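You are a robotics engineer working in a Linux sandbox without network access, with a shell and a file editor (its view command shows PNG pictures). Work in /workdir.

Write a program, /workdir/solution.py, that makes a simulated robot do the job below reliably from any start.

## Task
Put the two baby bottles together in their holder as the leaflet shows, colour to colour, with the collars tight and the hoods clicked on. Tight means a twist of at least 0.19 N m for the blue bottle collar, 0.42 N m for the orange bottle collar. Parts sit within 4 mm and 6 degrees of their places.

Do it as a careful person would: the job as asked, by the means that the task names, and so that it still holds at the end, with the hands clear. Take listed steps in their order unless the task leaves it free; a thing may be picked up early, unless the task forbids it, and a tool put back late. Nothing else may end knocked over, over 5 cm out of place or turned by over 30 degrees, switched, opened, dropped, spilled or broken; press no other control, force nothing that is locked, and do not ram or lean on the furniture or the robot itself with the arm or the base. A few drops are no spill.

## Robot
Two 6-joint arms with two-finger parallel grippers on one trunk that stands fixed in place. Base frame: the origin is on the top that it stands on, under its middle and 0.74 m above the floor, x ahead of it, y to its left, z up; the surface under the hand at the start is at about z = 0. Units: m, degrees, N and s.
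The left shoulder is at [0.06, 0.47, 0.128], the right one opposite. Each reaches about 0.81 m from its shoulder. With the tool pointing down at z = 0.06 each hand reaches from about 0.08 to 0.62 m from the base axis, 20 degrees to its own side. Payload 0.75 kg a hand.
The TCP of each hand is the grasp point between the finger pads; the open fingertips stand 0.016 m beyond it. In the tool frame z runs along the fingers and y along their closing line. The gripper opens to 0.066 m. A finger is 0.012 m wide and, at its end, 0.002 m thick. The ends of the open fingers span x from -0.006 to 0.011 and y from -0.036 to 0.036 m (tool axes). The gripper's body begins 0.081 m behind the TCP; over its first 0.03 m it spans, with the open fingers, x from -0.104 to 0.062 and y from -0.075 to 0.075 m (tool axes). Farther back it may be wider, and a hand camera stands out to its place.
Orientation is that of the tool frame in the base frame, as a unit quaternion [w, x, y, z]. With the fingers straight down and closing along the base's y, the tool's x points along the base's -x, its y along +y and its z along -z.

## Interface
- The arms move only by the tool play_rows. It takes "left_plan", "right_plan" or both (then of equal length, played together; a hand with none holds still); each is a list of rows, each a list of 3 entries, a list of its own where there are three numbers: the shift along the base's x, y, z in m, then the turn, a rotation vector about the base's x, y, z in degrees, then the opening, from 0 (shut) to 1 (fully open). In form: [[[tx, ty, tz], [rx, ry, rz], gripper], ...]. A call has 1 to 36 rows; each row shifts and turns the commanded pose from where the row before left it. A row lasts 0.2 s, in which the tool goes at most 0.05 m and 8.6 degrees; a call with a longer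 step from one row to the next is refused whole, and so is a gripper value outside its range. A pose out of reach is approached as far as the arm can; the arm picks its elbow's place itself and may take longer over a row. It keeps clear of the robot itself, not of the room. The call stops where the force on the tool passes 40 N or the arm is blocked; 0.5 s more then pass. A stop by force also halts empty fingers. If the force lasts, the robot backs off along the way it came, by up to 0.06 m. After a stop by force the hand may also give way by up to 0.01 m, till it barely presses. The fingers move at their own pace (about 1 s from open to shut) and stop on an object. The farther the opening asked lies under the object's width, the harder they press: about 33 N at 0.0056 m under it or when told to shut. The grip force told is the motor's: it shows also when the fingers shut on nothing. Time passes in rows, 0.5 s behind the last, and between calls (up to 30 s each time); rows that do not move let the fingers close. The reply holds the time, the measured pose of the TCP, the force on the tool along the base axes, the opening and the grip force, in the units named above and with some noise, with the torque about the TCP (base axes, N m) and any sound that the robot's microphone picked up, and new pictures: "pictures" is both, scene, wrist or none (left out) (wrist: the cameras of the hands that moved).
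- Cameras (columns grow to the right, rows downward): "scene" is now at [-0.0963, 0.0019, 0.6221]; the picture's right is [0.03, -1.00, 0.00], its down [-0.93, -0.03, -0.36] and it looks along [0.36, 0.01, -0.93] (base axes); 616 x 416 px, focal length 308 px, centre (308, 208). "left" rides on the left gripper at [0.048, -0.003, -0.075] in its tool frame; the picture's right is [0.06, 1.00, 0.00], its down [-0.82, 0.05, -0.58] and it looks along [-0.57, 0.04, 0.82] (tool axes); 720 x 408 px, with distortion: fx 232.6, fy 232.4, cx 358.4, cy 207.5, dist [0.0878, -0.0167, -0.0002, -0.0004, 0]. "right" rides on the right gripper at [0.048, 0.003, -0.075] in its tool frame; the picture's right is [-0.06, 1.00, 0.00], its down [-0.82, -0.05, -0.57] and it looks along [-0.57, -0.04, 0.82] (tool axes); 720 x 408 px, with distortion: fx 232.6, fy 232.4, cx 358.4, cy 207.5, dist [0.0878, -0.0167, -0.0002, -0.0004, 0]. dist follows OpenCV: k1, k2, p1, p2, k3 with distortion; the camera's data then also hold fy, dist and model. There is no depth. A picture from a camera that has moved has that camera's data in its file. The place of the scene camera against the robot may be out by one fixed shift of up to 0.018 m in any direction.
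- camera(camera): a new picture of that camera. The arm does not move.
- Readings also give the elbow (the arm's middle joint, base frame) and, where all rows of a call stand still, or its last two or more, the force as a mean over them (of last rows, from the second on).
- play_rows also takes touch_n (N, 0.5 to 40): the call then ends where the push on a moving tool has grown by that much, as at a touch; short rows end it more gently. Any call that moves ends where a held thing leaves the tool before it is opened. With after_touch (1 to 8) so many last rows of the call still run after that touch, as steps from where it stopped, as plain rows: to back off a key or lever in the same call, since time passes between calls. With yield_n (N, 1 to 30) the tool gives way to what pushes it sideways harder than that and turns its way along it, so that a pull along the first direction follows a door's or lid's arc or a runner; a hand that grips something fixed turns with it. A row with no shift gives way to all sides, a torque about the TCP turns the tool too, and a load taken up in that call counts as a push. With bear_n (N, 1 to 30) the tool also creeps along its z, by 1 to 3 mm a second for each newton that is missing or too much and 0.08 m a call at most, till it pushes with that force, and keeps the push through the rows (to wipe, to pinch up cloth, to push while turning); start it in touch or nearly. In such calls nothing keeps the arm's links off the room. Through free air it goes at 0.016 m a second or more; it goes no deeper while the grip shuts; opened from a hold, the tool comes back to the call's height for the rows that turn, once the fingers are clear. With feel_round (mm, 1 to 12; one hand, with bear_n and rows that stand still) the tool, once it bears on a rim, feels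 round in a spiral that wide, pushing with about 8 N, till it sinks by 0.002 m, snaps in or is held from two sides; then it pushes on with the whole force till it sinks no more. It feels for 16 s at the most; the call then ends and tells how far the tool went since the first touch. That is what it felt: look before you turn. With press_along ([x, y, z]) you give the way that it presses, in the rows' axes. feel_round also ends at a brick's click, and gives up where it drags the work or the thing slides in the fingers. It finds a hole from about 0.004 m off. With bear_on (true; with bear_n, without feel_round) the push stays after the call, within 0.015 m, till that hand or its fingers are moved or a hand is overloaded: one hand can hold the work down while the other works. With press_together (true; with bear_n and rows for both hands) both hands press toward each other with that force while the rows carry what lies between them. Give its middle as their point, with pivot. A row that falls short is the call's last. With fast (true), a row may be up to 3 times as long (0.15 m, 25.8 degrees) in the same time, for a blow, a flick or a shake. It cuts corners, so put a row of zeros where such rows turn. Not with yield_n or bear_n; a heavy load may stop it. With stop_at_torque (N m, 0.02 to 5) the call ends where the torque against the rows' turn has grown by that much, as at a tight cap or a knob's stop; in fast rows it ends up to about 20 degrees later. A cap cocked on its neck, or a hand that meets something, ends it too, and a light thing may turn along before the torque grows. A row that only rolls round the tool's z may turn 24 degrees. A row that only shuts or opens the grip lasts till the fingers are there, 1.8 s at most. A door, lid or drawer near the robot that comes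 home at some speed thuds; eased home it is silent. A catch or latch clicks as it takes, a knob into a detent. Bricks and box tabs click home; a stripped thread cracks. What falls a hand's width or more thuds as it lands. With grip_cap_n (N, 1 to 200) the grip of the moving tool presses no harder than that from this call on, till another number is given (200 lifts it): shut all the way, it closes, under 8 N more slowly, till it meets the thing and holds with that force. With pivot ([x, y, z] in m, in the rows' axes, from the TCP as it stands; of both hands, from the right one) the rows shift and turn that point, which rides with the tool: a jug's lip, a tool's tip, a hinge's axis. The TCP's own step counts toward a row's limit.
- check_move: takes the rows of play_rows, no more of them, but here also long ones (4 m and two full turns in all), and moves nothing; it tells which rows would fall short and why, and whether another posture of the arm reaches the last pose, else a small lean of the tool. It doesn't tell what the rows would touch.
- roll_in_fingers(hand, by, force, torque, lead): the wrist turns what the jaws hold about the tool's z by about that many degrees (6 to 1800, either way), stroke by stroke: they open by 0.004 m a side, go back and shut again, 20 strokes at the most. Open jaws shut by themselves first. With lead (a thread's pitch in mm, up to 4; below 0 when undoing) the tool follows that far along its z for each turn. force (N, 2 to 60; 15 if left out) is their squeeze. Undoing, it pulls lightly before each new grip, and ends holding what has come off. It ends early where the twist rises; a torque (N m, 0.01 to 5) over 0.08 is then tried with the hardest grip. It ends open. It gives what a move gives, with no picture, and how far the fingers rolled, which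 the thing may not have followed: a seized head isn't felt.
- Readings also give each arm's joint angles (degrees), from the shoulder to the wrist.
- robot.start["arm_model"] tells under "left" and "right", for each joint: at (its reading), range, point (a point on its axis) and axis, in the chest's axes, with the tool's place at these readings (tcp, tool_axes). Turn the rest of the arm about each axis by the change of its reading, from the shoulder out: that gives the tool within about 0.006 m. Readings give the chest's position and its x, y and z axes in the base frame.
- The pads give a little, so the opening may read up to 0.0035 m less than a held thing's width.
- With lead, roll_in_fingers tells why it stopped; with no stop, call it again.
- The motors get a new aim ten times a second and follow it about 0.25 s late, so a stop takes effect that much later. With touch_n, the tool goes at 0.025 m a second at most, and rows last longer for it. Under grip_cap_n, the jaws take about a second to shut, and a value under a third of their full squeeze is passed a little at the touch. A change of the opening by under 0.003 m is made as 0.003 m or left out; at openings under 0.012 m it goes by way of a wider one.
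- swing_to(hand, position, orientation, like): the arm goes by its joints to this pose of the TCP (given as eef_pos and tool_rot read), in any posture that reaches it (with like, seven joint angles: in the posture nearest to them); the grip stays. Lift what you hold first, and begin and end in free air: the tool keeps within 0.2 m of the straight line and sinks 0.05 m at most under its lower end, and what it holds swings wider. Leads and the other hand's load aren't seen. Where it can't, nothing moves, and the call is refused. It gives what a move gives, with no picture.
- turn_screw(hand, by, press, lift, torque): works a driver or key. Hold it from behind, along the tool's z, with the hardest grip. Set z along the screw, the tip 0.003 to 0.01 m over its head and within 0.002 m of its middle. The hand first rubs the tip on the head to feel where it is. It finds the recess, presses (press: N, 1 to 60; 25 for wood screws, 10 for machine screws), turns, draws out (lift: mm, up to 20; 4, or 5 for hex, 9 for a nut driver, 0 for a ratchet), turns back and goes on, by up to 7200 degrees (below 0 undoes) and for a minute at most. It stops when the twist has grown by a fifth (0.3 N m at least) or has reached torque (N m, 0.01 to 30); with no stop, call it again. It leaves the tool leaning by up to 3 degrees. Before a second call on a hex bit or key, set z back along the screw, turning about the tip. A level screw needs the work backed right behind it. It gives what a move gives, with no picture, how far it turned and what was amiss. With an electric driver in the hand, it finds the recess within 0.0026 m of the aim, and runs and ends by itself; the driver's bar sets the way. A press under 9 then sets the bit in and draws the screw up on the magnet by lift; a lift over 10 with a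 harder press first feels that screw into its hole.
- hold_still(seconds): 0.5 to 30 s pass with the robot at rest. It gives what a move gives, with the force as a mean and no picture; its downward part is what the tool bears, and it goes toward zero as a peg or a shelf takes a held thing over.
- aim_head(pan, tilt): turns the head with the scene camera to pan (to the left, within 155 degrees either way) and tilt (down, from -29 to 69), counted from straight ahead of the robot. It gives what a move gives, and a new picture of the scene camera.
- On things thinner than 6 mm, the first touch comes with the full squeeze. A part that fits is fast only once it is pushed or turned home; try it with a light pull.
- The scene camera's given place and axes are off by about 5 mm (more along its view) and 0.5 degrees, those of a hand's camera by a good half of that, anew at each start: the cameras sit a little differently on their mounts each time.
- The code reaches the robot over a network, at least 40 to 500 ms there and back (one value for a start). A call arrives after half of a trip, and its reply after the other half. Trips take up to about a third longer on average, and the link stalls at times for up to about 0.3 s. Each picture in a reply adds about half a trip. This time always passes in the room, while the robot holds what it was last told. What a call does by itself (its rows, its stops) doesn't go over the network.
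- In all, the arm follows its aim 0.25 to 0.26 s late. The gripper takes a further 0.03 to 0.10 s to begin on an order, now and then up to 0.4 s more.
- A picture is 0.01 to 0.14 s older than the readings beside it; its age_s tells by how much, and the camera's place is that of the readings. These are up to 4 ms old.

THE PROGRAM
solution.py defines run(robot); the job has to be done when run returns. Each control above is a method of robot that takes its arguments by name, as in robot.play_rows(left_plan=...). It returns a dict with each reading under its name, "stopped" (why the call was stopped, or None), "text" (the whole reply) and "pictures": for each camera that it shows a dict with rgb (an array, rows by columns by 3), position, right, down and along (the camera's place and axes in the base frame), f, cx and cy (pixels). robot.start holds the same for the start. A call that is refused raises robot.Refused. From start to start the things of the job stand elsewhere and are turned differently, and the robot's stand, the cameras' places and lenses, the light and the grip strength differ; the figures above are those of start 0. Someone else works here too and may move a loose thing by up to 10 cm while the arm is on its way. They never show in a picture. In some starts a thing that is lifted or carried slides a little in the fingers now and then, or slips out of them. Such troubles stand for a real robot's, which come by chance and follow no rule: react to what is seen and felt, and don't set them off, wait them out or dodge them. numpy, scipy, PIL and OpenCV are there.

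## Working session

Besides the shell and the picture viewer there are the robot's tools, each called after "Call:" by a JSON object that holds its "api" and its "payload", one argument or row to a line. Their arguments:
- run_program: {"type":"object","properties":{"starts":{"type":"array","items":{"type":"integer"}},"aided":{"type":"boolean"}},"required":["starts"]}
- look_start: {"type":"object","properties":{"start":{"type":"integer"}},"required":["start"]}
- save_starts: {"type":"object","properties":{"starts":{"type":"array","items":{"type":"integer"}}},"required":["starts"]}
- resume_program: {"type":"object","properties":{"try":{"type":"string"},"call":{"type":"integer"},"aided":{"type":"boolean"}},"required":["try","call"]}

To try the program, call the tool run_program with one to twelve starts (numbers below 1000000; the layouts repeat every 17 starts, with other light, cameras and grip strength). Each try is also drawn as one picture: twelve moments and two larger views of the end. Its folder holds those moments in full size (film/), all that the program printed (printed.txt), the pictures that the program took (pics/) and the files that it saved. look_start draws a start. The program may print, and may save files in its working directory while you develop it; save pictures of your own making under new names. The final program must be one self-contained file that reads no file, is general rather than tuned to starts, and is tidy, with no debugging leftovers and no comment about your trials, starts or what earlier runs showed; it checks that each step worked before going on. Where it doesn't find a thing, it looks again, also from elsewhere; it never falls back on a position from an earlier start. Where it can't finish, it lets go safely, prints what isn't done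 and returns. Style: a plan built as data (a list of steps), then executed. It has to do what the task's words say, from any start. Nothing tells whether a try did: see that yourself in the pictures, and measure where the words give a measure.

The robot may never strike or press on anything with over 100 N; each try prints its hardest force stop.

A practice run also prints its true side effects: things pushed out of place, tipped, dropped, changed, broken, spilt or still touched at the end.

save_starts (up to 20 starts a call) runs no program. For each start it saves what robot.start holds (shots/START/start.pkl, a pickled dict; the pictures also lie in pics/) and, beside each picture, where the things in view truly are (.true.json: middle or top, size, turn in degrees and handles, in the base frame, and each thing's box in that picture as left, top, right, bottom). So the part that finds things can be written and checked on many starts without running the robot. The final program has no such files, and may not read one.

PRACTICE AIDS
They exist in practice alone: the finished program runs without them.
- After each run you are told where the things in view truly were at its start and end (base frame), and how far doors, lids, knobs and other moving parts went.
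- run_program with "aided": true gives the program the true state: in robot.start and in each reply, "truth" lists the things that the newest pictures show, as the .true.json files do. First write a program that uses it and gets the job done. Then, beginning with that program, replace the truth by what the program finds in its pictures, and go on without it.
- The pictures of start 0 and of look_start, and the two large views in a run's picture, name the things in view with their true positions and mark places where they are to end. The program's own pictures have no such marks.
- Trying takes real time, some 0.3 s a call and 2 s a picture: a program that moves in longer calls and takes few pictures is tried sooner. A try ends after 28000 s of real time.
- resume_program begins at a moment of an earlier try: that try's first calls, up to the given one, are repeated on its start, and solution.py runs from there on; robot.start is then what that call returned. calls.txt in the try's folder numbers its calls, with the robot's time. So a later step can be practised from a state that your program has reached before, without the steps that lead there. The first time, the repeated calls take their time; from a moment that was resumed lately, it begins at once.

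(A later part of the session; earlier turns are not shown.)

```bash
cd /workdir && cat src/f_room.py
```

```text
# ---------------------------------------------------------------- the room

MAST = beads([0, 0, 0.06], [-0.15, 0, 0.6], 0.02, 30)
FEET = [((0, 0, 0), [(50, 0), (50, 40), (42, 75), (0, 75)])] + \
       [((0.06, y, 0), [(105, 0), (105, 20), (85, 20), (85, 90), (60, 90), (60, 160), (0, 160)]) for y in (0.47, -0.47)]
FIXED = np.concatenate([Shape(turned(profile, PLAIN)).cloud + place for place, profile in FEET])
FARTHEST = 0.58
STANDING = spread(8, 8, 0.1, 0.1, 0.1, 5)


def on_table(place):
    return -0.1 < place[0] < 0.62 and abs(place[1]) < 0.7


def resting(shape, place, rotation=np.eye(3)):
    """The pose of a shape that touches the table, with its middle over a place."""
    return frame([*(place - rotation[:2] @ shape.middle), -(shape.points @ rotation[2]).min()], rotation)


def resting_turns(thing):
    """The ways that a thing may be turned on the table."""
    for lie in [0, *thing.shape.lies] if thing.doubtful else [0]:
        oblong = thing.shape in (RING_SHAPE, HOLDER_SHAPE)
        for yaw in range(0, 360 if 0 < lie < 3 else 180 if oblong else 1, 12):
            yield turn(yaw * DEG * Z) @ turn(lie * X)


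def span(start, end):
    """How long a move of the joints is, with the inner ones counting more."""
    return abs(end - start) @ [2, 2, 2, 1, 1, 0.5]


def straightened(way, clear):
    if len(way) < 3:
        return way
    onward = next((i for i in range(len(way) - 1, 1, -1) if clear(way[0], way[i])), 1)
    return way[:1] + straightened(way[onward:], clear)


def detour(arm, start, goal, clear, random):
    """Grows trees of clear moves from both ends till they meet. Gives the corners of that way, or None."""
    low = np.maximum(np.minimum(start, goal) - 35 * DEG, LOWEST)
    high = np.minimum(np.maximum(start, goal) + 35 * DEG, HIGHEST)
    own, other = [[start]], [[goal]]
    for _ in range(1000):
        own, other, target = other, own, random.uniform(low, high)
        way = min(own, key=lambda way: span(way[-1], target))
        corner = way[-1] + (target - way[-1]) * min(1, 60 * DEG / span(way[-1], target))
        if abs(corner[4]) > 18 * DEG and arm.inverse(arm.forward(corner)[0], 0.58) is not None and clear(way[-1], corner):
            own.append(way + [corner])
            rest = min(other, key=lambda way: span(way[-1], corner))
            if clear(corner, rest[-1]):
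                return straightened((own[-1] + rest[::-1])[::1 if way[0] is start else -1], clear)
    return None


class Room:
    """What the robot knows of the things around it, and how it looks and gets about."""

    def __init__(self, robot, shapes):
        self.robot, self.belief = robot, Belief()
        self.arms = [Arm(robot, self.belief, hand) for hand in ('left', 'right')]
        self.head, self.probe = Body(self.belief, 'scene'), Body(self.belief, 'probe')
        self.head.attach(None, frame(), spread(10, 10, 12, 0.5, 0.5, 0.5))
        self.leaflet = Body(self.belief, 'leaflet', LEAFLET_SHAPE)
        self.things = {name: Body(self.belief, name, shape) for name, shape in shapes.items()}
        self.refuted, self.random = [], np.random.default_rng(0)

    def other(self, arm):
        return self.arms[arm is self.arms[0]]

    def known(self):
        return [thing for thing in [*self.things.values(), self.leaflet] if thing.known]

    def stack(self, thing):
        """A thing with all that sits on it."""
        return [thing] + [part for child in self.known() if child.parent is thing for part in self.stack(child)]

    def clouds(self, ignore=()):
        """Points on each thing that stands about."""
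        return [apply(thing.pose(), thing.shape.cloud) for thing in self.known() if thing not in ignore]

    # looking

    def snap(self, arm=None):
        camera = arm.camera if arm else self.head
        reply = self.robot.camera(camera=camera.name)
        self.reply = reply  # DEV
        data = reply['pictures'][camera.name]
        if not arm:
            camera.base = camera_pose(data)
        blinds = [MAST] + [other.spheres(other.joints()) for other in self.arms if other is not arm]
        return Picture(data, camera, np.concatenate(blinds))

    def shown(self, picture):
        return self.known() + (picture.camera.parent.fingers if picture.camera.parent else [])

    def look(self, arm=None, also=(), picture=None):
        """Takes a picture, by a hand or else by the head. Gives how well each thing in view fits."""
        picture, belief = picture or self.snap(arm), self.belief
        loose = [thing for thing in self.things.values() if not thing.parent]
        for thing in loose:
            thing.loosen(0.02 * STANDING)
        before = belief.mean.copy(), belief.cov.copy()
        fits = observe(belief, picture, self.shown(picture), also)
        unmoved = belief.mean, belief.cov, fits
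        moved = [thing for thing in loose if fits.get(thing, 1) < 0.7]
        found = self.spot(picture, [thing for thing in loose if not thing.known or fits.get(thing, 1) < 0.35])
        if moved or found:
            belief.mean, belief.cov = before
            earlier = {thing: (thing.pose(), thing.known) for thing in found}
            for thing in moved:
                thing.loosen(STANDING)
            for thing, pose in found.items():
                thing.attach(None, pose, STANDING)
            fits = observe(belief, picture, self.shown(picture), also)
            for thing, (pose, known) in earlier.items():
                if fits.get(thing, 0) < 0.6:
                    thing.attach(None, pose, STANDING)
                    thing.known, fits[thing] = known, 0
            if not found and sum(fits.values()) < sum(unmoved[2].values()):
                belief.mean, belief.cov, fits = unmoved
        self.report(picture, fits)  # DEV
        return fits

    def try_at(self, view, shape, pixel, rotation):
        """Lays a shape on the table where a pixel shows it. Gives its overlap there, and that pose."""
        picture, overlap = view.picture, 0
        camera, pose = picture.camera.pose(), resting(shape, (0, 0), rotation)
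        anchor, self.probe.shape = apply(pose, shape.coloured.mean(0)), shape
        for reach in (0.5, 0.1, 0):
            ray = camera[:3, :3] @ picture.rays(pixel)[0]
            distance = (camera[2, 3] - anchor[2]) / max(-ray[2], 1e-3)
            self.probe.base = shifted(pose, camera[:3, 3] + distance * ray - anchor)
            if distance < 0.05 or not on_table(self.probe.place()):
                return 0, pose
            if reach:
                match = view.match(self.probe, (reach * shape.radius * picture.focal[0] / distance) ** 2 * np.eye(2))
                if not match or match[0] < 0.2:
                    return 0, pose
                overlap, pixel = match[0], pixel + match[1]
        return overlap, self.probe.base

    def candidates(self, picture, things):
        """Where things may lie, by the coloured patches that nothing else explains, as (overlap, pose, thing)."""
        absent = [part for thing in things for part in self.stack(thing)]
        view, offers = View(picture, [body for body in self.shown(picture) if body not in absent]), []
        for thing in things:
            colour = thing.shape.colour
            for patch in picture.patches(colour):
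                if np.isin(view.cast_others(None, picture.rays(patch))[1], (colour, PLAIN, CLEAR)).mean() < 0.5:
                    offers += [(*self.try_at(view, thing.shape, patch.mean(0), rotation), thing)
                               for rotation in resting_turns(thing)]
        return sorted((offer for offer in offers if offer[0] > 0.4), key=lambda offer: -offer[0])

    def spot(self, picture, things):
        """Looks for things at places that are free. Gives their poses."""
        absent = [part for thing in things for part in self.stack(thing)] + [arm.held for arm in self.arms]
        found = {}
        for _, pose, thing in self.candidates(picture, things):
            if thing not in found:
                taken = [MAST[:1, :3]] + self.clouds(absent + [self.things['holder']] * thing.doubtful)
                taken += [apply(found[other], other.shape.cloud) for other in found]
                taken += [[place] for shape, place in self.refuted if shape is thing.shape]
                if norm((np.concatenate(taken) - apply(pose, thing.shape.coloured.mean(0)))[:, :2], axis=1).min() > 0.015:
                    found[thing] = pose
        return found

    def likeliest(self, picture, thing, body, guesses):
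        """Takes on the guess that fits a thing best: a pose and a play of the body that carries it, and a handicap."""
        belief, bodies = self.belief, self.shown(picture)
        mean, cov, best, top = belief.mean.copy(), belief.cov.copy(), guesses[0], 0

        def assume(pose, play, _):
            belief.mean, belief.cov, body.base = mean.copy(), cov.copy(), pose
            body.loosen(play)

        for guess in guesses:
            if top + guess[2] < 0.95:
                assume(*guess)
                observe(belief, picture, bodies)
                score = support(picture, bodies, thing) - guess[2]
                self.guess_log(picture, thing, guess, score + guess[2])  # DEV
                if score > top:
                    best, top = guess, score
        assume(*best)

    def find_lie(self, picture, thing):
        """Finds how a thing lies on the table near where it is thought to be."""
        poses, marks = [thing.pose()], thing.shape.middle + [[0, 0, 0], [0, 0, 0.03]]
        for _, pose, _ in self.candidates(picture, [thing]):
            alike = [other for other in poses[1:] if abs(tilt(other) - tilt(pose)) < DEG]
            new = all(norm(apply(pose, marks) - apply(other, marks)) > 0.012 for other in alike)
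            if new and len(alike) < 4 and norm(apply(pose - poses[0], marks[0])) < 0.12:
                poses.append(pose)
        thing.attach(None, poses[0], np.zeros(6))
        self.likeliest(picture, thing, thing, [(pose, STANDING, 0) for pose in poses])

    def find_leaflet(self, picture):
        """Finds the leaflet by its lower edge, the longest bright one on the table."""
        ground = np.mgrid[0.15:0.5:0.003, -0.6:0.6:0.005, 0:1][..., 0].transpose(1, 2, 0)
        edge, best = np.float32([[-1] * 10 + [1] * 84 + [-1] * 10]), 35
        for yaw in np.radians(np.arange(-30, 30.1, 0.5)):
            places = ground @ turn(yaw * Z).T
            luma = sample(picture.channels, picture.project(apply(inv(picture.camera.pose()), places)))[..., 0]
            steps = ramp(luma[3:] / (luma[:-3] + 1), 1.05, 1.35) * (places[3:, :, 0] < 0.54)
            _, score, _, (column, row) = cv2.minMaxLoc(cv2.matchTemplate(steps, edge, cv2.TM_CCORR))
            if score > best:
                best = score
                self.leaflet.attach(None, frame(places[row + 1, column + 52], turn(yaw * Z)), np.zeros(6))
        self.leaflet.score = best  # DEV

    def find_turn(self, picture, thing):
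        """Finds how a thing is turned about its own axis."""
        view, base, offers = View(picture, self.shown(picture)), thing.base, []
        for yaw in np.radians(np.arange(-90, 90, 5)):
            thing.base = base @ frame(rotation=turn(yaw * Z))
            offers.append(((view.match(thing, 4 * np.eye(2)) or [0])[0], thing.base))
        best, play = max(offers, key=lambda offer: offer[0])[1], spread(0.7, 0.7, 0.2, 0.3, 0.3, 3)
        self.likeliest(picture, thing, thing, [(base, play, 0), (best, play, 0)])

    # getting about

    def clearance(self, arm, ignore=(), other_joints=None):
        """A function that tells how far the arm and its load are from all else, for given joint angles."""
        carried, other = self.stack(arm.held) if arm.held else [], self.other(arm)
        tree = cKDTree(np.concatenate([FIXED] + self.clouds([*ignore, *carried])))
        load = np.concatenate([np.zeros((0, 3))] + [apply(inv(arm.pose()) @ thing.pose(), thing.shape.cloud[::9])
                                                    for thing in carried if thing not in ignore])
        balls = np.r_[MAST, other.spheres(other.joints() if other_joints is None else other_joints)]

        def gap(joints):
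            spheres = np.r_[arm.spheres(joints), np.c_[apply(arm.forward(joints)[0], load), np.full(len(load), 2 * MM)]]
            centres = spheres[:, :3]
            apart = [tree.query(centres, distance_upper_bound=0.1)[0], FARTHEST - centres[:, 0],
                     centres[:, 2] + 0.02 * (spheres[:, 3] < 12 * MM),
                     (norm(centres[:, None] - balls[:, :3], axis=2) - balls[:, 3]).min(1)]
            return (np.min(apart, 0) - spheres[:, 3]).min()

        return gap

    def way(self, arm, start, goal):
        """The corners of a clear way between two joint positions: a plain, low one, or else a detour."""
        gap = self.clearance(arm)
        ends = [(arm.forward(joints)[0][:3, 3], gap(joints)) for joints in (start, goal)]

        def raised(joints, height, farthest=0.58):
            tool = arm.forward(joints)[0]
            tool[2, 3] = max(tool[2, 3], height)
            wrist = apply(tool, -HAND * Z) - arm.shoulder
            out = min(norm(wrist[:2]), np.sqrt(max(farthest ** 2 - wrist[2] ** 2, 0.04)))
            tool[:2, 3] += unit(wrist[:2]) * out - wrist[:2]
            found = arm.inverse(tool)
            return joints if found is None else found

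        def shortfall(joints):
            place = arm.forward(joints)[0][:3, 3]
            return min(0.025, *[there - 2 * MM + 0.15 * norm(place - end) for end, there in ends]) - gap(joints)

        def clear(a, b):
            return all(shortfall(joints) <= allowed for joints in np.linspace(b, a, int(span(a, b) / (4 * DEG)) + 2))

        ways = [[start, goal]] + [[start, raised(start, z), raised(goal, z), goal] for z in (0.12, 0.16, 0.2, 0.24, 0.28)]
        ways += [[start, raised(start, z), raised(start, z, out), raised(goal, z, out), raised(goal, z), goal]
                 for z in (0.22, 0.3) for out in (0.48, 0.4)]
        for allowed in (0, 6 * MM, 14 * MM):
            way = next((way for way in ways if all(map(clear, way, way[1:]))), None)
            if way or allowed and (way := detour(arm, start, goal, clear, self.random)):
                self.log('go', arm.hand, ends[1][0], 'allowed', allowed / MM, 'corners', len(way), 'detour' * all(way is not w for w in ways), 'ends', ends[0][1], ends[1][1])  # DEV
                return way[:1] + [b for a, b in zip(way, way[1:]) if span(a, b) > 1e-6 or b is goal]
        raise Trouble(f'no clear way for the {arm.hand} hand')

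    def go(self, arm, pose):
        arm.bound_for = pose
        arm.travel(self.way(arm, arm.joints(), arm.reach(pose, any_posture=True)))

    def park(self, arm):
        pose = frame(arm.shoulder + [0.24, -0.04 * arm.side, 0.14], pointing(-10 * DEG * arm.side))
        if norm(arm.pose()[:3, 3] - pose[:3, 3]) > 0.03:
            self.go(arm, pose)
            arm.aim_sure = False  # the small errors of relative rows add up
```

```bash
cd /workdir && cat src/a_geometry.py src/b_shapes.py src/c_belief.py
```

```text
"""Puts two baby bottles together in their holder.

The outlines of known shapes are fitted to the pictures. One Kalman filter holds
the poses of all things together with the errors of the joints and the camera
mounts, so every picture also calibrates the arm that took it. PLAN, at the end,
lists the steps. Units: metres, radians and newtons; shapes are given in mm.
"""
import itertools
from collections import Counter, namedtuple
from contextlib import suppress
from dataclasses import dataclass
from functools import cached_property

import cv2
import numpy as np
from scipy.linalg import block_diag
from scipy.spatial import cKDTree
from scipy.spatial.transform import Rotation

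MM = 0.001
DEG = np.pi / 180
X, Y, Z = np.eye(3)
inv, norm = np.linalg.inv, np.linalg.norm


class Trouble(Exception):
    """A step did not work out."""


# ---------------------------------------------------------------- geometry

def turn(vector):
    return cv2.Rodrigues(np.asarray(vector, float))[0]


def turn_vector(rotation):
    return Rotation.from_matrix(rotation).as_rotvec()


def frame(position=(0, 0, 0), rotation=np.eye(3)):
    pose = np.eye(4)
    pose[:3, :3], pose[:3, 3] = rotation, position
    return pose


def apply(pose, points):
    return np.asarray(points) @ pose[:3, :3].T + pose[:3, 3]


def shifted(pose, shift):
    return frame(shift) @ pose


def pivoted(point, vector):
    """A turn about an axis through a point."""
    return frame(point, turn(vector)) @ frame(-np.asarray(point))


def unit(vectors):
    return vectors / (norm(vectors, axis=-1, keepdims=True) + 1e-20)


def heading(vector):
    return np.arctan2(vector[1], vector[0])


def wrap(angle, period=2 * np.pi):
    return (angle + period / 2) % period - period / 2


def tilt(pose):
    return np.arccos(np.clip(pose[2, 2], -1, 1))


def ramp(value, zero, one):
    return np.clip((value - zero) / (one - zero), 0, 1)


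def spread(x, y, z, about_x, about_y, about_z):
    """Standard deviations of a pose, from mm and degrees."""
    return np.array([x * MM, y * MM, z * MM, about_x * DEG, about_y * DEG, about_z * DEG])


# ---------------------------------------------------------------- shapes

NOTHING, SHADE, PLAIN, CLEAR, DARK, WHITE, GREEN, TEAL, BLUE, ORANGE, AMBER = range(11)


def turned(profile, paint, x=0, sides=40):
    """Rings of a solid of revolution; the (r, z) profile runs anticlockwise."""
    r, z = np.array(profile, float).T[:, :, None]
    angle = np.arange(sides) * 2 * np.pi / sides
    rings = np.stack([x + r * np.cos(angle), r * np.sin(angle), z + 0 * angle], -1)
    return rings, paint


def bar(sections, paint):
    """Rings of a solid through four-cornered sections, closed at both ends."""
    sections = np.array(sections, float)
    first, last = [np.tile(end.mean(0), (1, 4, 1)) for end in sections[[0, -1]]]
    return np.concatenate([first, sections, last]), paint


def strap(sections, half_width, paint, way=1):
    """A bar of even width in y; each section is (outer x, outer z, inner x, inner z)."""
    w = half_width
    corners = [[(a, -w, b), (c, -w, d), (c, w, d), (a, w, b)] for a, b, c, d in sections]
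    return bar(np.array(corners) * (way, way, 1), paint)


class Shape:
    """Closed, painted surfaces of four-sided faces, and the tilts at which they lie when fallen over."""

    def __init__(self, *solids, lies=()):
        self.solids, self.lies = solids, np.radians(lies)
        points, faces, across, paints = [], [], [], []
        for rings, paint in solids:
            at = sum(map(len, points)) + np.arange(rings[..., 0].size).reshape(rings.shape[:2])
            beside, above = np.roll(at, -1, 1), np.roll(at, -1, 0)
            points.append(rings.reshape(-1, 3) * MM)
            faces.append(np.stack([at, beside, np.roll(above, -1, 1), above], -1).reshape(-1, 4))
            across.append(np.stack([np.roll(at, 1, 0), beside, above, np.roll(at, 1, 1)], -1).reshape(-1, 4))
            paints.append(np.broadcast_to(paint, at.T.shape).T.ravel())
        self.points, self.faces, self.across, self.paints = map(np.concatenate, (points, faces, across, paints))
        corners = self.points[self.faces]
        self.normals = unit(np.cross(corners[:, 2] - corners[:, 0], corners[:, 3] - corners[:, 1]))
        self.colour = self.paints.max()
        self.coloured = self.points[np.unique(self.faces[self.paints == self.colour])]
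        self.middle = (self.points.min(0) + self.points.max(0)) / 2
        self.radius = norm(self.points - self.middle, axis=1).max()

    @cached_property
    def cloud(self):
        """Points all over the surface."""
        cloud = []
        for a, b, c, d in self.points[self.faces]:
            across, along = [int(norm(side) / (8 * MM)) + 2 for side in (b - a, d - a)]
            cloud.append(np.linspace(np.linspace(a, b, across), np.linspace(d, c, across), along).reshape(-1, 3))
        cloud = np.concatenate(cloud)
        return cloud[np.unique(np.round(cloud / (4 * MM)), axis=0, return_index=True)[1]]

    def squashed(self, direction, share):
        squash = np.eye(3) - (1 - share) * np.outer(direction, direction)
        return Shape(*[(rings @ squash, paint) for rings, paint in self.solids])


def bottle_shape(colour):
    profile = [(0, 0), (26.9, 0), (26.9, 69.9), (26.9, 86.3), (26.9, 91), (19, 99), (19, 115), (0, 115)]
    return Shape(turned(profile, [PLAIN, CLEAR, colour] + [PLAIN] * 5), lies=[90])


def collar_shape(colour):
    profile = [(20, 0), (25.1, 0), (25.1, 10.8), (21.1, 10.8), (21.1, 16.9), (15.4, 16.9), (15.4, 13.5), (20, 13.5)]
    return Shape(turned(profile, [colour] * 5 + [SHADE] * 3), lies=[90, 180])


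def hood_shape(colour):
    profile = [(0, 0), (24.7, 0), (24.7, 25.2), (20.5, 36), (18.4, 42), (15, 44), (0, 44)]
    return Shape(turned(profile, colour), lies=[90, 180])


def finger_shape(side):
    sections = [(26, -33, 5, 36, -80), (22, -23, 5, 28, -50), (16.7, -15, 3.5, 16.4, -25), (8.4, -1.5, 0.05, 1.9, 16)]
    corners = [[(x, side * y, z) for x, y in ((near, gap), (near, gap + thick), (far, gap + thick), (far, gap))][::side]
               for near, far, gap, thick, z in sections]
    return Shape(bar(corners, [PLAIN] * 3 + [DARK, DARK, PLAIN]))


HANDLE = [(24, 5.8, 24, 0), (45.9, 5.8, 43.2, 0), (57, -6.7, 50.2, -8.2), (56.5, -35.4, 50.3, -34.4),
          (51.4, -44.1, 45.2, -42.1)]
RING_SHAPE = Shape(turned([(20.4, 0), (25.9, 0), (25.9, 5.8), (20.4, 5.8)], ORANGE),
                   *[strap(HANDLE, 8.7, ORANGE, way) for way in (1, -1)], lies=[69, 180])
TEAT_SHAPE = Shape(turned([(0, 0), (13.6, 0), (13.6, 5.1), (19, 5.1), (19, 6.7), (15, 6.7), (15.7, 12), (13, 23),
                           (7.5, 27.8), (5, 30), (5.8, 37.4), (4, 41.1), (0, 41.1)], AMBER), lies=[111])
HOLDER_SHAPE = Shape(strap([(-114.6, 5, -114.6, 0), (114.6, 5, 114.6, 0)], 42.1, [[PLAIN]] * 3 + [[WHITE]]),
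                     *[turned([(28.5, 5), (31.7, 5), (31.7, 28.6), (28.5, 28.6)], GREEN, x) for x in (-60, 60)])
MUG_SHAPE = Shape(turned([(0, 0), (40, 0), (40, 96), (0, 96)], [TEAL, TEAL, PLAIN, PLAIN]))
LEAFLET_SHAPE = Shape(strap([(0, 2, 2, 0), (191, 265, 193, 263)], 210, WHITE))


# ---------------------------------------------------------------- estimated poses

class Belief:
    """Mean and covariance of everything that is estimated."""

    def __init__(self):
        self.mean, self.cov = np.zeros(0), np.zeros((0, 0))

    def add(self, sigma):
        self.mean = np.r_[self.mean, np.zeros(len(sigma))]
        self.cov = block_diag(self.cov, np.diag(np.square(sigma)))
        return slice(len(self.mean) - len(sigma), len(self.mean))

    def fade(self, at, keep, sigma):
        """Keeps that share of an estimate and adds independent uncertainty."""
        keep = np.broadcast_to(keep, len(sigma))
        self.mean[at] *= keep
        self.cov[at] *= keep[:, None]
        self.cov[:, at] *= keep
        self.cov[at, at] += np.diag(np.square(sigma))


class Body:
    """A rigid thing with an uncertain pose on its parent; no parent means the table."""

    def __init__(self, belief, name, shape=None):
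        self.belief, self.name, self.shape = belief, name, shape
        self.at = belief.add(np.zeros(6))
        self.parent, self.base = None, frame()
        self.known = self.doubtful = False

    def attach(self, parent, local, sigma):
        self.parent, self.base, self.known = parent, local, True
        self.belief.fade(self.at, 0, sigma)

    def loosen(self, sigma):
        """Allows that the body has moved by about that much, unless it is very uncertain already."""
        self.belief.fade(self.at, 1, sigma * (np.diag(self.belief.cov)[self.at] < spread(12, 12, 12, 8, 8, 8) ** 2))

    def local(self):
        error = self.belief.mean[self.at]
        return frame(self.base[:3, 3] + error[:3], turn(error[3:]) @ self.base[:3, :3])

    def pose(self):
        return self.parent.pose() @ self.local() if self.parent else self.local()

    def place(self):
        return self.pose()[:3, 3]

    def twists(self):
        """How the body moves (velocity at the origin, spin) with each estimated number."""
        if self.parent:
            outer, twists = self.parent.pose(), self.parent.twists()
        else:
            outer, twists = frame(), np.zeros((6, len(self.belief.mean)))
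        axes, origin = outer[:3, :3], apply(outer, self.local()[:3, 3])
        twists[:, self.at] = np.block([[axes, np.cross(origin, axes.T).T], [np.zeros((3, 3)), axes]])
        return twists
```

```bash
cd /workdir && cat src/d_vision.py; cat dev/build.py
```

```text
# ---------------------------------------------------------------- vision

def sample(image, pixels):
    pixels = pixels.astype(np.float32)
    return cv2.remap(image, pixels[..., 0], pixels[..., 1], cv2.INTER_LINEAR)


class Picture:
    """A white-balanced picture with its lens, and how much each pixel is like each paint."""

    def __init__(self, data, camera, blinds):
        self.camera, self.blinds = camera, blinds
        self.focal = np.array([data['f'], data.get('fy', data['f'])])
        self.centre = np.array([data['cx'], data['cy']]) - 0.5
        self.distortion = np.array(data.get('dist', np.zeros(5)), float)
        rgb = np.asarray(data['rgb'], np.float32)
        self.size = np.array(rgb.shape[1::-1])
        some = rgb[::4, ::4].reshape(-1, 3)
        grey = some[(some.mean(1) > 70) & (np.ptp(some, axis=1) < 0.25 * some.max(1))]
        grey = grey if len(grey) else np.full((1, 3), 128, np.float32)
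        rgb = rgb / np.median(grey / grey.mean(1, keepdims=True), 0)
        self.channels = cv2.cvtColor(rgb, cv2.COLOR_RGB2YCrCb) * np.float32([1, 2, 2])
        hue, sat, value = cv2.split(cv2.cvtColor(cv2.GaussianBlur(rgb, (0, 0), 0.7), cv2.COLOR_RGB2HSV))
        table = float(np.percentile(grey.mean(1), 35))
        tinted = ramp(sat * value, 6, 14)
        warm = ramp(abs(hue - 32), 27, 20) * tinted
        yellow, pale = ramp(hue - 28 * sat, 17, 22), 0.35 * ramp(sat, 0.12, 0.26)
        self.like = {
            DARK: ramp(value, 0.8 * table, 0.65 * table),
            WHITE: ramp(value, 1.12 * table, 1.3 * table) * ramp(sat, 0.25, 0.17),
            GREEN: ramp(abs(hue - 122), 45, 30) * ramp(sat, 0.08, 0.18) * tinted,
            TEAL: ramp(abs(hue - 178), 22, 14) * ramp(sat, 0.3, 0.5) * tinted,
            BLUE: ramp(abs(hue - 216), 26, 18) * np.maximum(ramp(sat, 0.17, 0.36), pale) * tinted,
            ORANGE: warm * np.maximum((1 - yellow) * ramp(sat, 0.3, 0.55), pale),
            AMBER: warm * yellow * ramp(sat, 0.17, 0.32),
        }

    def project(self, points):
        flat = points[..., :2] / np.maximum(points[..., 2:], 1e-4)
        r2 = np.minimum((flat ** 2).sum(-1, keepdims=True), 4.5)
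        k1, k2, p1, p2 = self.distortion[:4]
        bent = flat * (1 + k1 * r2 + k2 * r2 ** 2 + 2 * flat @ [[p2], [p1]]) + r2 * [p2, p1]
        return bent * self.focal + self.centre

    def rays(self, pixels):
        flat = ((np.asarray(pixels, float) - self.centre) / self.focal).reshape(-1, 1, 2)
        flat = cv2.undistortPoints(flat, np.eye(3), self.distortion).reshape(-1, 2)
        return unit(np.c_[flat, np.ones(len(flat))])

    def contains(self, pixels, margin=0):
        return ((pixels >= margin) & (pixels <= self.size - 1 - margin)).all(-1)

    def patches(self, colour):
        """Some pixels of each patch of that colour."""
        count, labels, stats, _ = cv2.connectedComponentsWithStats((self.like[colour] > 0.5).astype(np.uint8))
        return [np.argwhere(labels == i)[::stats[i, 4] // 100 + 1, ::-1] for i in range(1, count) if stats[i, 4] >= 25]

    def find_edges(self, pixels, normals, paints, reach):
        """How far out along each normal the paint ends; nan where no edge shows."""
        steps = np.arange(-reach - 3, reach + 3.1, 0.5)
        lines = pixels[:, None] + normals[:, None] * steps[:, None]
        values = sample(self.channels, lines)
        at, rows = np.arange(6, len(steps) - 6), np.arange(len(pixels))
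        contrast = unit(values[:, at - 5] - values[:, at + 5])
        contrast[np.isin(paints, (WHITE, CLEAR))], contrast[paints == DARK] = X, -X
        strength = ((values[:, at - 2] - values[:, at + 2]) * contrast).sum(2)
        for paint in set(paints) & set(self.like):
            like = sample(self.like[paint], lines[paints == paint])
            beyond = like[:, at + 6] if paint > WHITE else 0
            strength[paints == paint] *= ramp(np.maximum(like[:, at - 3], like[:, at - 5]) - beyond, 0.1, 0.5)
        best = (strength * np.exp(-0.5 * (steps[at] / reach) ** 2)).argmax(1)
        across = values[rows[:, None], at[best, None] + np.arange(-4, 5)]
        fall = np.maximum(-np.diff((across * contrast[rows, best, None]).sum(2)), 0) ** 2
        offset = steps[at[best]] + fall @ np.arange(-1.75, 2, 0.5) / (fall.sum(1) + 1e-6)
        return np.where((strength[rows, best] > 9) & (best > 0) & (best < len(at) - 1), offset, np.nan)


class Sight:
    """A body as a camera would see it at the present estimate."""

    def __init__(self, body, to_camera):
        self.shape = shape = body.shape
        self.pose = to_camera @ body.pose()
        self.middle = apply(self.pose, shape.middle)
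        corners, normals = apply(self.pose, shape.points)[shape.faces], shape.normals @ self.pose[:3, :3].T
        levels = (normals * corners[:, 0]).sum(1)
        self.front = levels < -1e-9
        self.facing = -levels / norm(corners.mean(1), axis=1)
        corners, self.normals, self.levels = corners[self.front], normals[self.front], levels[self.front]
        self.walls = np.cross(np.roll(corners, -1, 1), corners).transpose(1, 2, 0).astype(np.float32)

    def cast(self, rays):
        """Distance and paint of the first face that each ray meets."""
        depth, paint = np.full(len(rays), np.inf), np.full(len(rays), NOTHING)
        near = np.flatnonzero(norm(np.cross(rays, self.middle), axis=1) < self.shape.radius)
        ray, face = np.nonzero((rays[near].astype(np.float32) @ self.walls >= 0).all(0))
        distance = self.levels[face] / np.minimum((rays[near[ray]] * self.normals[face]).sum(1), -1e-12)
        order = np.argsort(-distance)
        depth[near[ray[order]]] = distance[order]
        paint[near[ray[order]]] = self.shape.paints[self.front][face[order]]
        return depth, paint


class View:
    """What a picture should show, and its comparison with what it does show."""

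    def __init__(self, picture, bodies):
        self.picture = picture
        self.to_camera = inv(picture.camera.pose())
        self.sights = {body: Sight(body, self.to_camera) for body in bodies}

    def cast_others(self, body, rays):
        depth, paint = np.full(len(rays), np.inf), np.full(len(rays), NOTHING)
        for other, sight in self.sights.items():
            if other is not body:
                distance, met = sight.cast(rays)
                depth, paint = np.minimum(depth, distance), np.where(distance < depth, met, paint)
        centres, radii = apply(self.to_camera, self.picture.blinds[:, :3]), self.picture.blinds[:, 3]
        along = rays @ centres.T
        met = (along > 0) & ((centres ** 2).sum(1) - along ** 2 < radii ** 2)
        distance = np.where(met, along, np.inf).min(1, initial=np.inf)
        return np.minimum(depth, distance), np.where(distance < depth, PLAIN, paint)

    def match(self, body, doubt):
        """Slides the body's coloured patch over the picture, within a covariance in pixels.

        Gives the best overlap, its shift, the patch's middle on the body and the share
        of the patch that is in view, or None where that is too little.
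        """
        picture, colour, sight = self.picture, body.shape.colour, Sight(body, self.to_camera)
        points = apply(sight.pose, body.shape.coloured)
        pixels = picture.project(points[unit(points)[:, 2] > 0.4])
        if not picture.contains(pixels).any():
            return None
        low, high = np.maximum(pixels.min(0), 0), np.minimum(pixels.max(0), picture.size)
        step = max(1.0, np.sqrt(np.prod(high - low)) / 60)

        def grid(border):
            counts = np.ceil((high - low) / step).astype(int)
            return low + step * np.stack(np.meshgrid(*[np.arange(-border, n + border + 1) for n in counts]), -1)

        window = grid(5)
        rays = picture.rays(window)
        (depth, paint), (other_depth, other_paint) = sight.cast(rays), self.cast_others(body, rays)
        inside = picture.contains(window).ravel()
        own = (paint == colour) & (depth < other_depth) & inside
        around = ~np.isin(paint, (colour, SHADE)) & (other_paint != colour) & inside
        seen = own.sum() / max((paint == colour).sum(), 1) * picture.contains(pixels).sum() / len(points)
        area = own.sum() * step ** 2
        if area < 20 or seen < 0.1:
            return None
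        seen *= ramp(area, 0, 0.2 * np.prod(high - low))  # a sliver tells little
        border = int(min(3.5 * np.sqrt(np.diag(doubt).max()), 70) / step) + 1
        like = sample(picture.like[colour], grid(5 + border))
        hit, stray = [cv2.matchTemplate(like, mask.reshape(window.shape[:2]).astype(np.float32), cv2.TM_CCORR)
                      for mask in (own, around)]
        overlap = (hit / (own.sum() + stray)).ravel()
        shifts = step * np.stack(np.meshgrid(*[np.arange(-border, border + 1)] * 2), -1).reshape(-1, 2)
        best = np.argmax(overlap - 0.01 * (shifts @ inv(doubt) * shifts).sum(1))
        return overlap[best], shifts[best], apply(inv(sight.pose), (rays[own] * depth[own, None]).mean(0)), seen

    def outline(self, body):
        """Points on the body where a paint should visibly end, their outward normals and paints."""
        picture, sight, shape = self.picture, self.sights[body], body.shape
        paints, beyond = shape.paints[:, None], shape.paints[shape.across]
        ends = ~sight.front[shape.across] | (beyond < paints) & (beyond > SHADE) & (paints > WHITE)
        ends &= (beyond != CLEAR) | (paints == CLEAR) | (sight.facing[:, None] > 0.4)
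        face, side = np.nonzero(ends & sight.front[:, None] & (paints > PLAIN))
        first, second = shape.faces[face, side], shape.faces[face, (side + 1) % 4]
        start, end = shape.points[first], shape.points[second]
        span = norm(unit(apply(sight.pose, end)) - unit(apply(sight.pose, start)), axis=1) * picture.focal[0]
        marks = np.arange(1, span.sum(), 2.5)
        edge = np.searchsorted(np.cumsum(span), marks)
        share = (1 - (np.cumsum(span)[edge] - marks) / span[edge])[:, None]
        points, paints = start[edge] + share * (end - start)[edge], shape.paints[face[edge]]
        seen = apply(sight.pose, points)
        pixels = picture.project(seen)
        along = unit(picture.project(apply(sight.pose, points + 0.01 * (end - start)[edge])) - pixels)
        normals = along[:, ::-1] * [-1, 1]
        keep = np.flatnonzero(picture.contains(pixels, 6) & (unit(seen)[:, 2] > 0.5))
        for offset in (0.4, 3, -1):
            if len(keep):
                rays = picture.rays(pixels[keep] + offset * normals[keep])
                (depth, paint), (other_depth, other_paint) = sight.cast(rays), self.cast_others(body, rays)
                same = np.where(depth < other_depth, paint, other_paint) == paints[keep]
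                if offset > 0:
                    slack = np.where(paint == PLAIN, 12 * MM, 4 * MM)
                    keep = keep[~same & (np.minimum(depth + slack, other_depth + MM) > norm(seen[keep], axis=1))]
                else:
                    keep = keep[same & (depth < other_depth)]
        self.last = first[edge[keep]], second[edge[keep]], share[keep]  # DEV
        return points[keep], normals[keep], paints[keep]


def pixel_rates(picture, body, points):
    """Where points on a body show, and how their pixels move with a twist of the body."""
    camera, places = picture.camera.pose(), apply(body.pose(), points)
    seen = apply(inv(camera), places)
    pixels = picture.project(seen)
    rates = np.stack([picture.project(seen + 1e-6 * axis) - pixels for axis in camera[:3, :3]], -1) / 1e-6
    return pixels, np.concatenate([rates, np.cross(places[..., None, :], rates)], -1)


def fit_patches(belief, picture, bodies):
    """Rough fit by coloured patches; moves the mean only. Gives each visible body's overlap and share in view."""
    cov, overlaps, seen, view = belief.cov, {}, {}, View(picture, bodies)
    coloured = [body for body in bodies if body.shape.colour > WHITE]
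    for body in sorted(coloured, key=lambda b: norm(view.sights[b].middle) / b.shape.radius):
        twists = body.twists() - picture.camera.twists()
        rates = pixel_rates(picture, body, body.shape.coloured.mean(0))[1] @ twists
        match = view.match(body, rates @ cov @ rates.T + 4 * np.eye(2))
        if match:
            overlaps[body], shift, middle, seen[body] = match
            if overlaps[body] > 0.4:
                rates = pixel_rates(picture, body, middle)[1] @ twists
                gain = cov @ rates.T @ inv(rates @ cov @ rates.T + (1.5 + 0.1 * norm(shift)) ** 2 * np.eye(2))
                belief.mean = belief.mean + gain @ shift
                cov, view = cov - gain @ rates @ cov, View(picture, bodies)
    return overlaps, seen


def edge_terms(picture, body, outline, reach):
    """Normal equations for a twist of the body from its edges, and which of them fit."""
    points, normals, paints = outline
    pixels, rates = pixel_rates(picture, body, points)
    offsets = picture.find_edges(pixels, normals, paints, reach)
    found, offsets = np.isfinite(offsets), np.nan_to_num(offsets)
    distance = norm(apply(body.pose(), points) - picture.camera.place(), axis=1)
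    sigma = np.hypot(0.45, 0.15 * MM * picture.focal[0] / distance)
    weights = found / (1 + (offsets / (sigma * reach / 2)) ** 2) ** 2 / sigma ** 2
    weights *= np.where(paints == CLEAR, 0.3, 1) * min(0.5, 25 / len(points))
    rows = np.c_[np.einsum('ni,nij->nj', normals, rates), offsets, sigma]
    sums = rows.T @ (rows * weights[:, None])
    sums -= np.outer(sums[7], sums[7]) / (sums[7, 7] + 2)  # all edges may lie a little in or out
    return sums[:6, :6], sums[:6, 6], found & (abs(offsets) < 2.5 * sigma)


def support(picture, bodies, body):
    """How well a picture bears out the estimate of a body, by its edges and its patch (0 to 1)."""
    view = View(picture, bodies)
    outline, match = view.outline(body), view.match(body, 0.1 * np.eye(2))
    if len(outline[0]) < 8 or not match:
        return 0.0
    return edge_terms(picture, body, outline, 2)[2].mean() * match[0]


def observe(belief, picture, bodies, also=()):
    """Updates the belief by a picture. Gives, for each body in view, how well it fits (0 to 1)."""
    prior = belief.mean.copy()
    overlaps, seen = fit_patches(belief, picture, bodies)
    fits = dict.fromkeys(overlaps, 0.0)
    used = [body for body in overlaps if overlaps[body] > 0.1] + list(also)
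    for reaches in [(24, 16, 10)] * bool(also) + [(7, 5), (4, 3), (3, 2, 2)]:
        view = View(picture, bodies)
        outlines = {body: view.outline(body) for body in used}
        for body in used:
            if (outlines[body][2] > CLEAR).sum() < 8:
                del outlines[body]
                fits.pop(body, None)
        for reach in reaches:
            information, pull = np.zeros_like(belief.cov), np.zeros_like(prior)
            for body, outline in outlines.items():
                matrix, vector, fitting = edge_terms(picture, body, outline, reach)
                fits[body] = fitting[outline[2] > CLEAR].mean()
                if reach > 2 or fits[body] > 0.35:
                    twists = body.twists() - picture.camera.twists()
                    information += twists.T @ matrix @ twists
                    pull += twists.T @ vector
            cov = np.linalg.solve(np.eye(len(prior)) + belief.cov @ information, belief.cov)
            belief.mean = prior + cov @ (pull + information @ (belief.mean - prior))
    belief.cov = (cov + cov.T) / 2
    picture.overlaps = overlaps  # DEV
    return {body: fit for body, fit in fits.items() if fit > 0.6 or seen.get(body, 1) > 0.5}


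import glob,sys
s=''.join(open(f).read() for f in sorted(glob.glob('/workdir/src/*.py')))
if sys.argv[1:2]==['final']: s=''.join(l for l in s.splitlines(True) if '# DEV' not in l)
else: s+=open('/workdir/dev/hooks.py').read()+''.join(a+'\n' for a in sys.argv[1:])
compile(s,'solution.py','exec'); open('/workdir/solution.py','w').write(s); print(len(s.splitlines()),'lines')
```

```bash
cd /workdir && python3 dev/build.py final && grep -n "DEV\|dev_\|\.log(" solution.py | head; cp solution.py tmp/solution_029_final.py
```

```text
1869 lines
```

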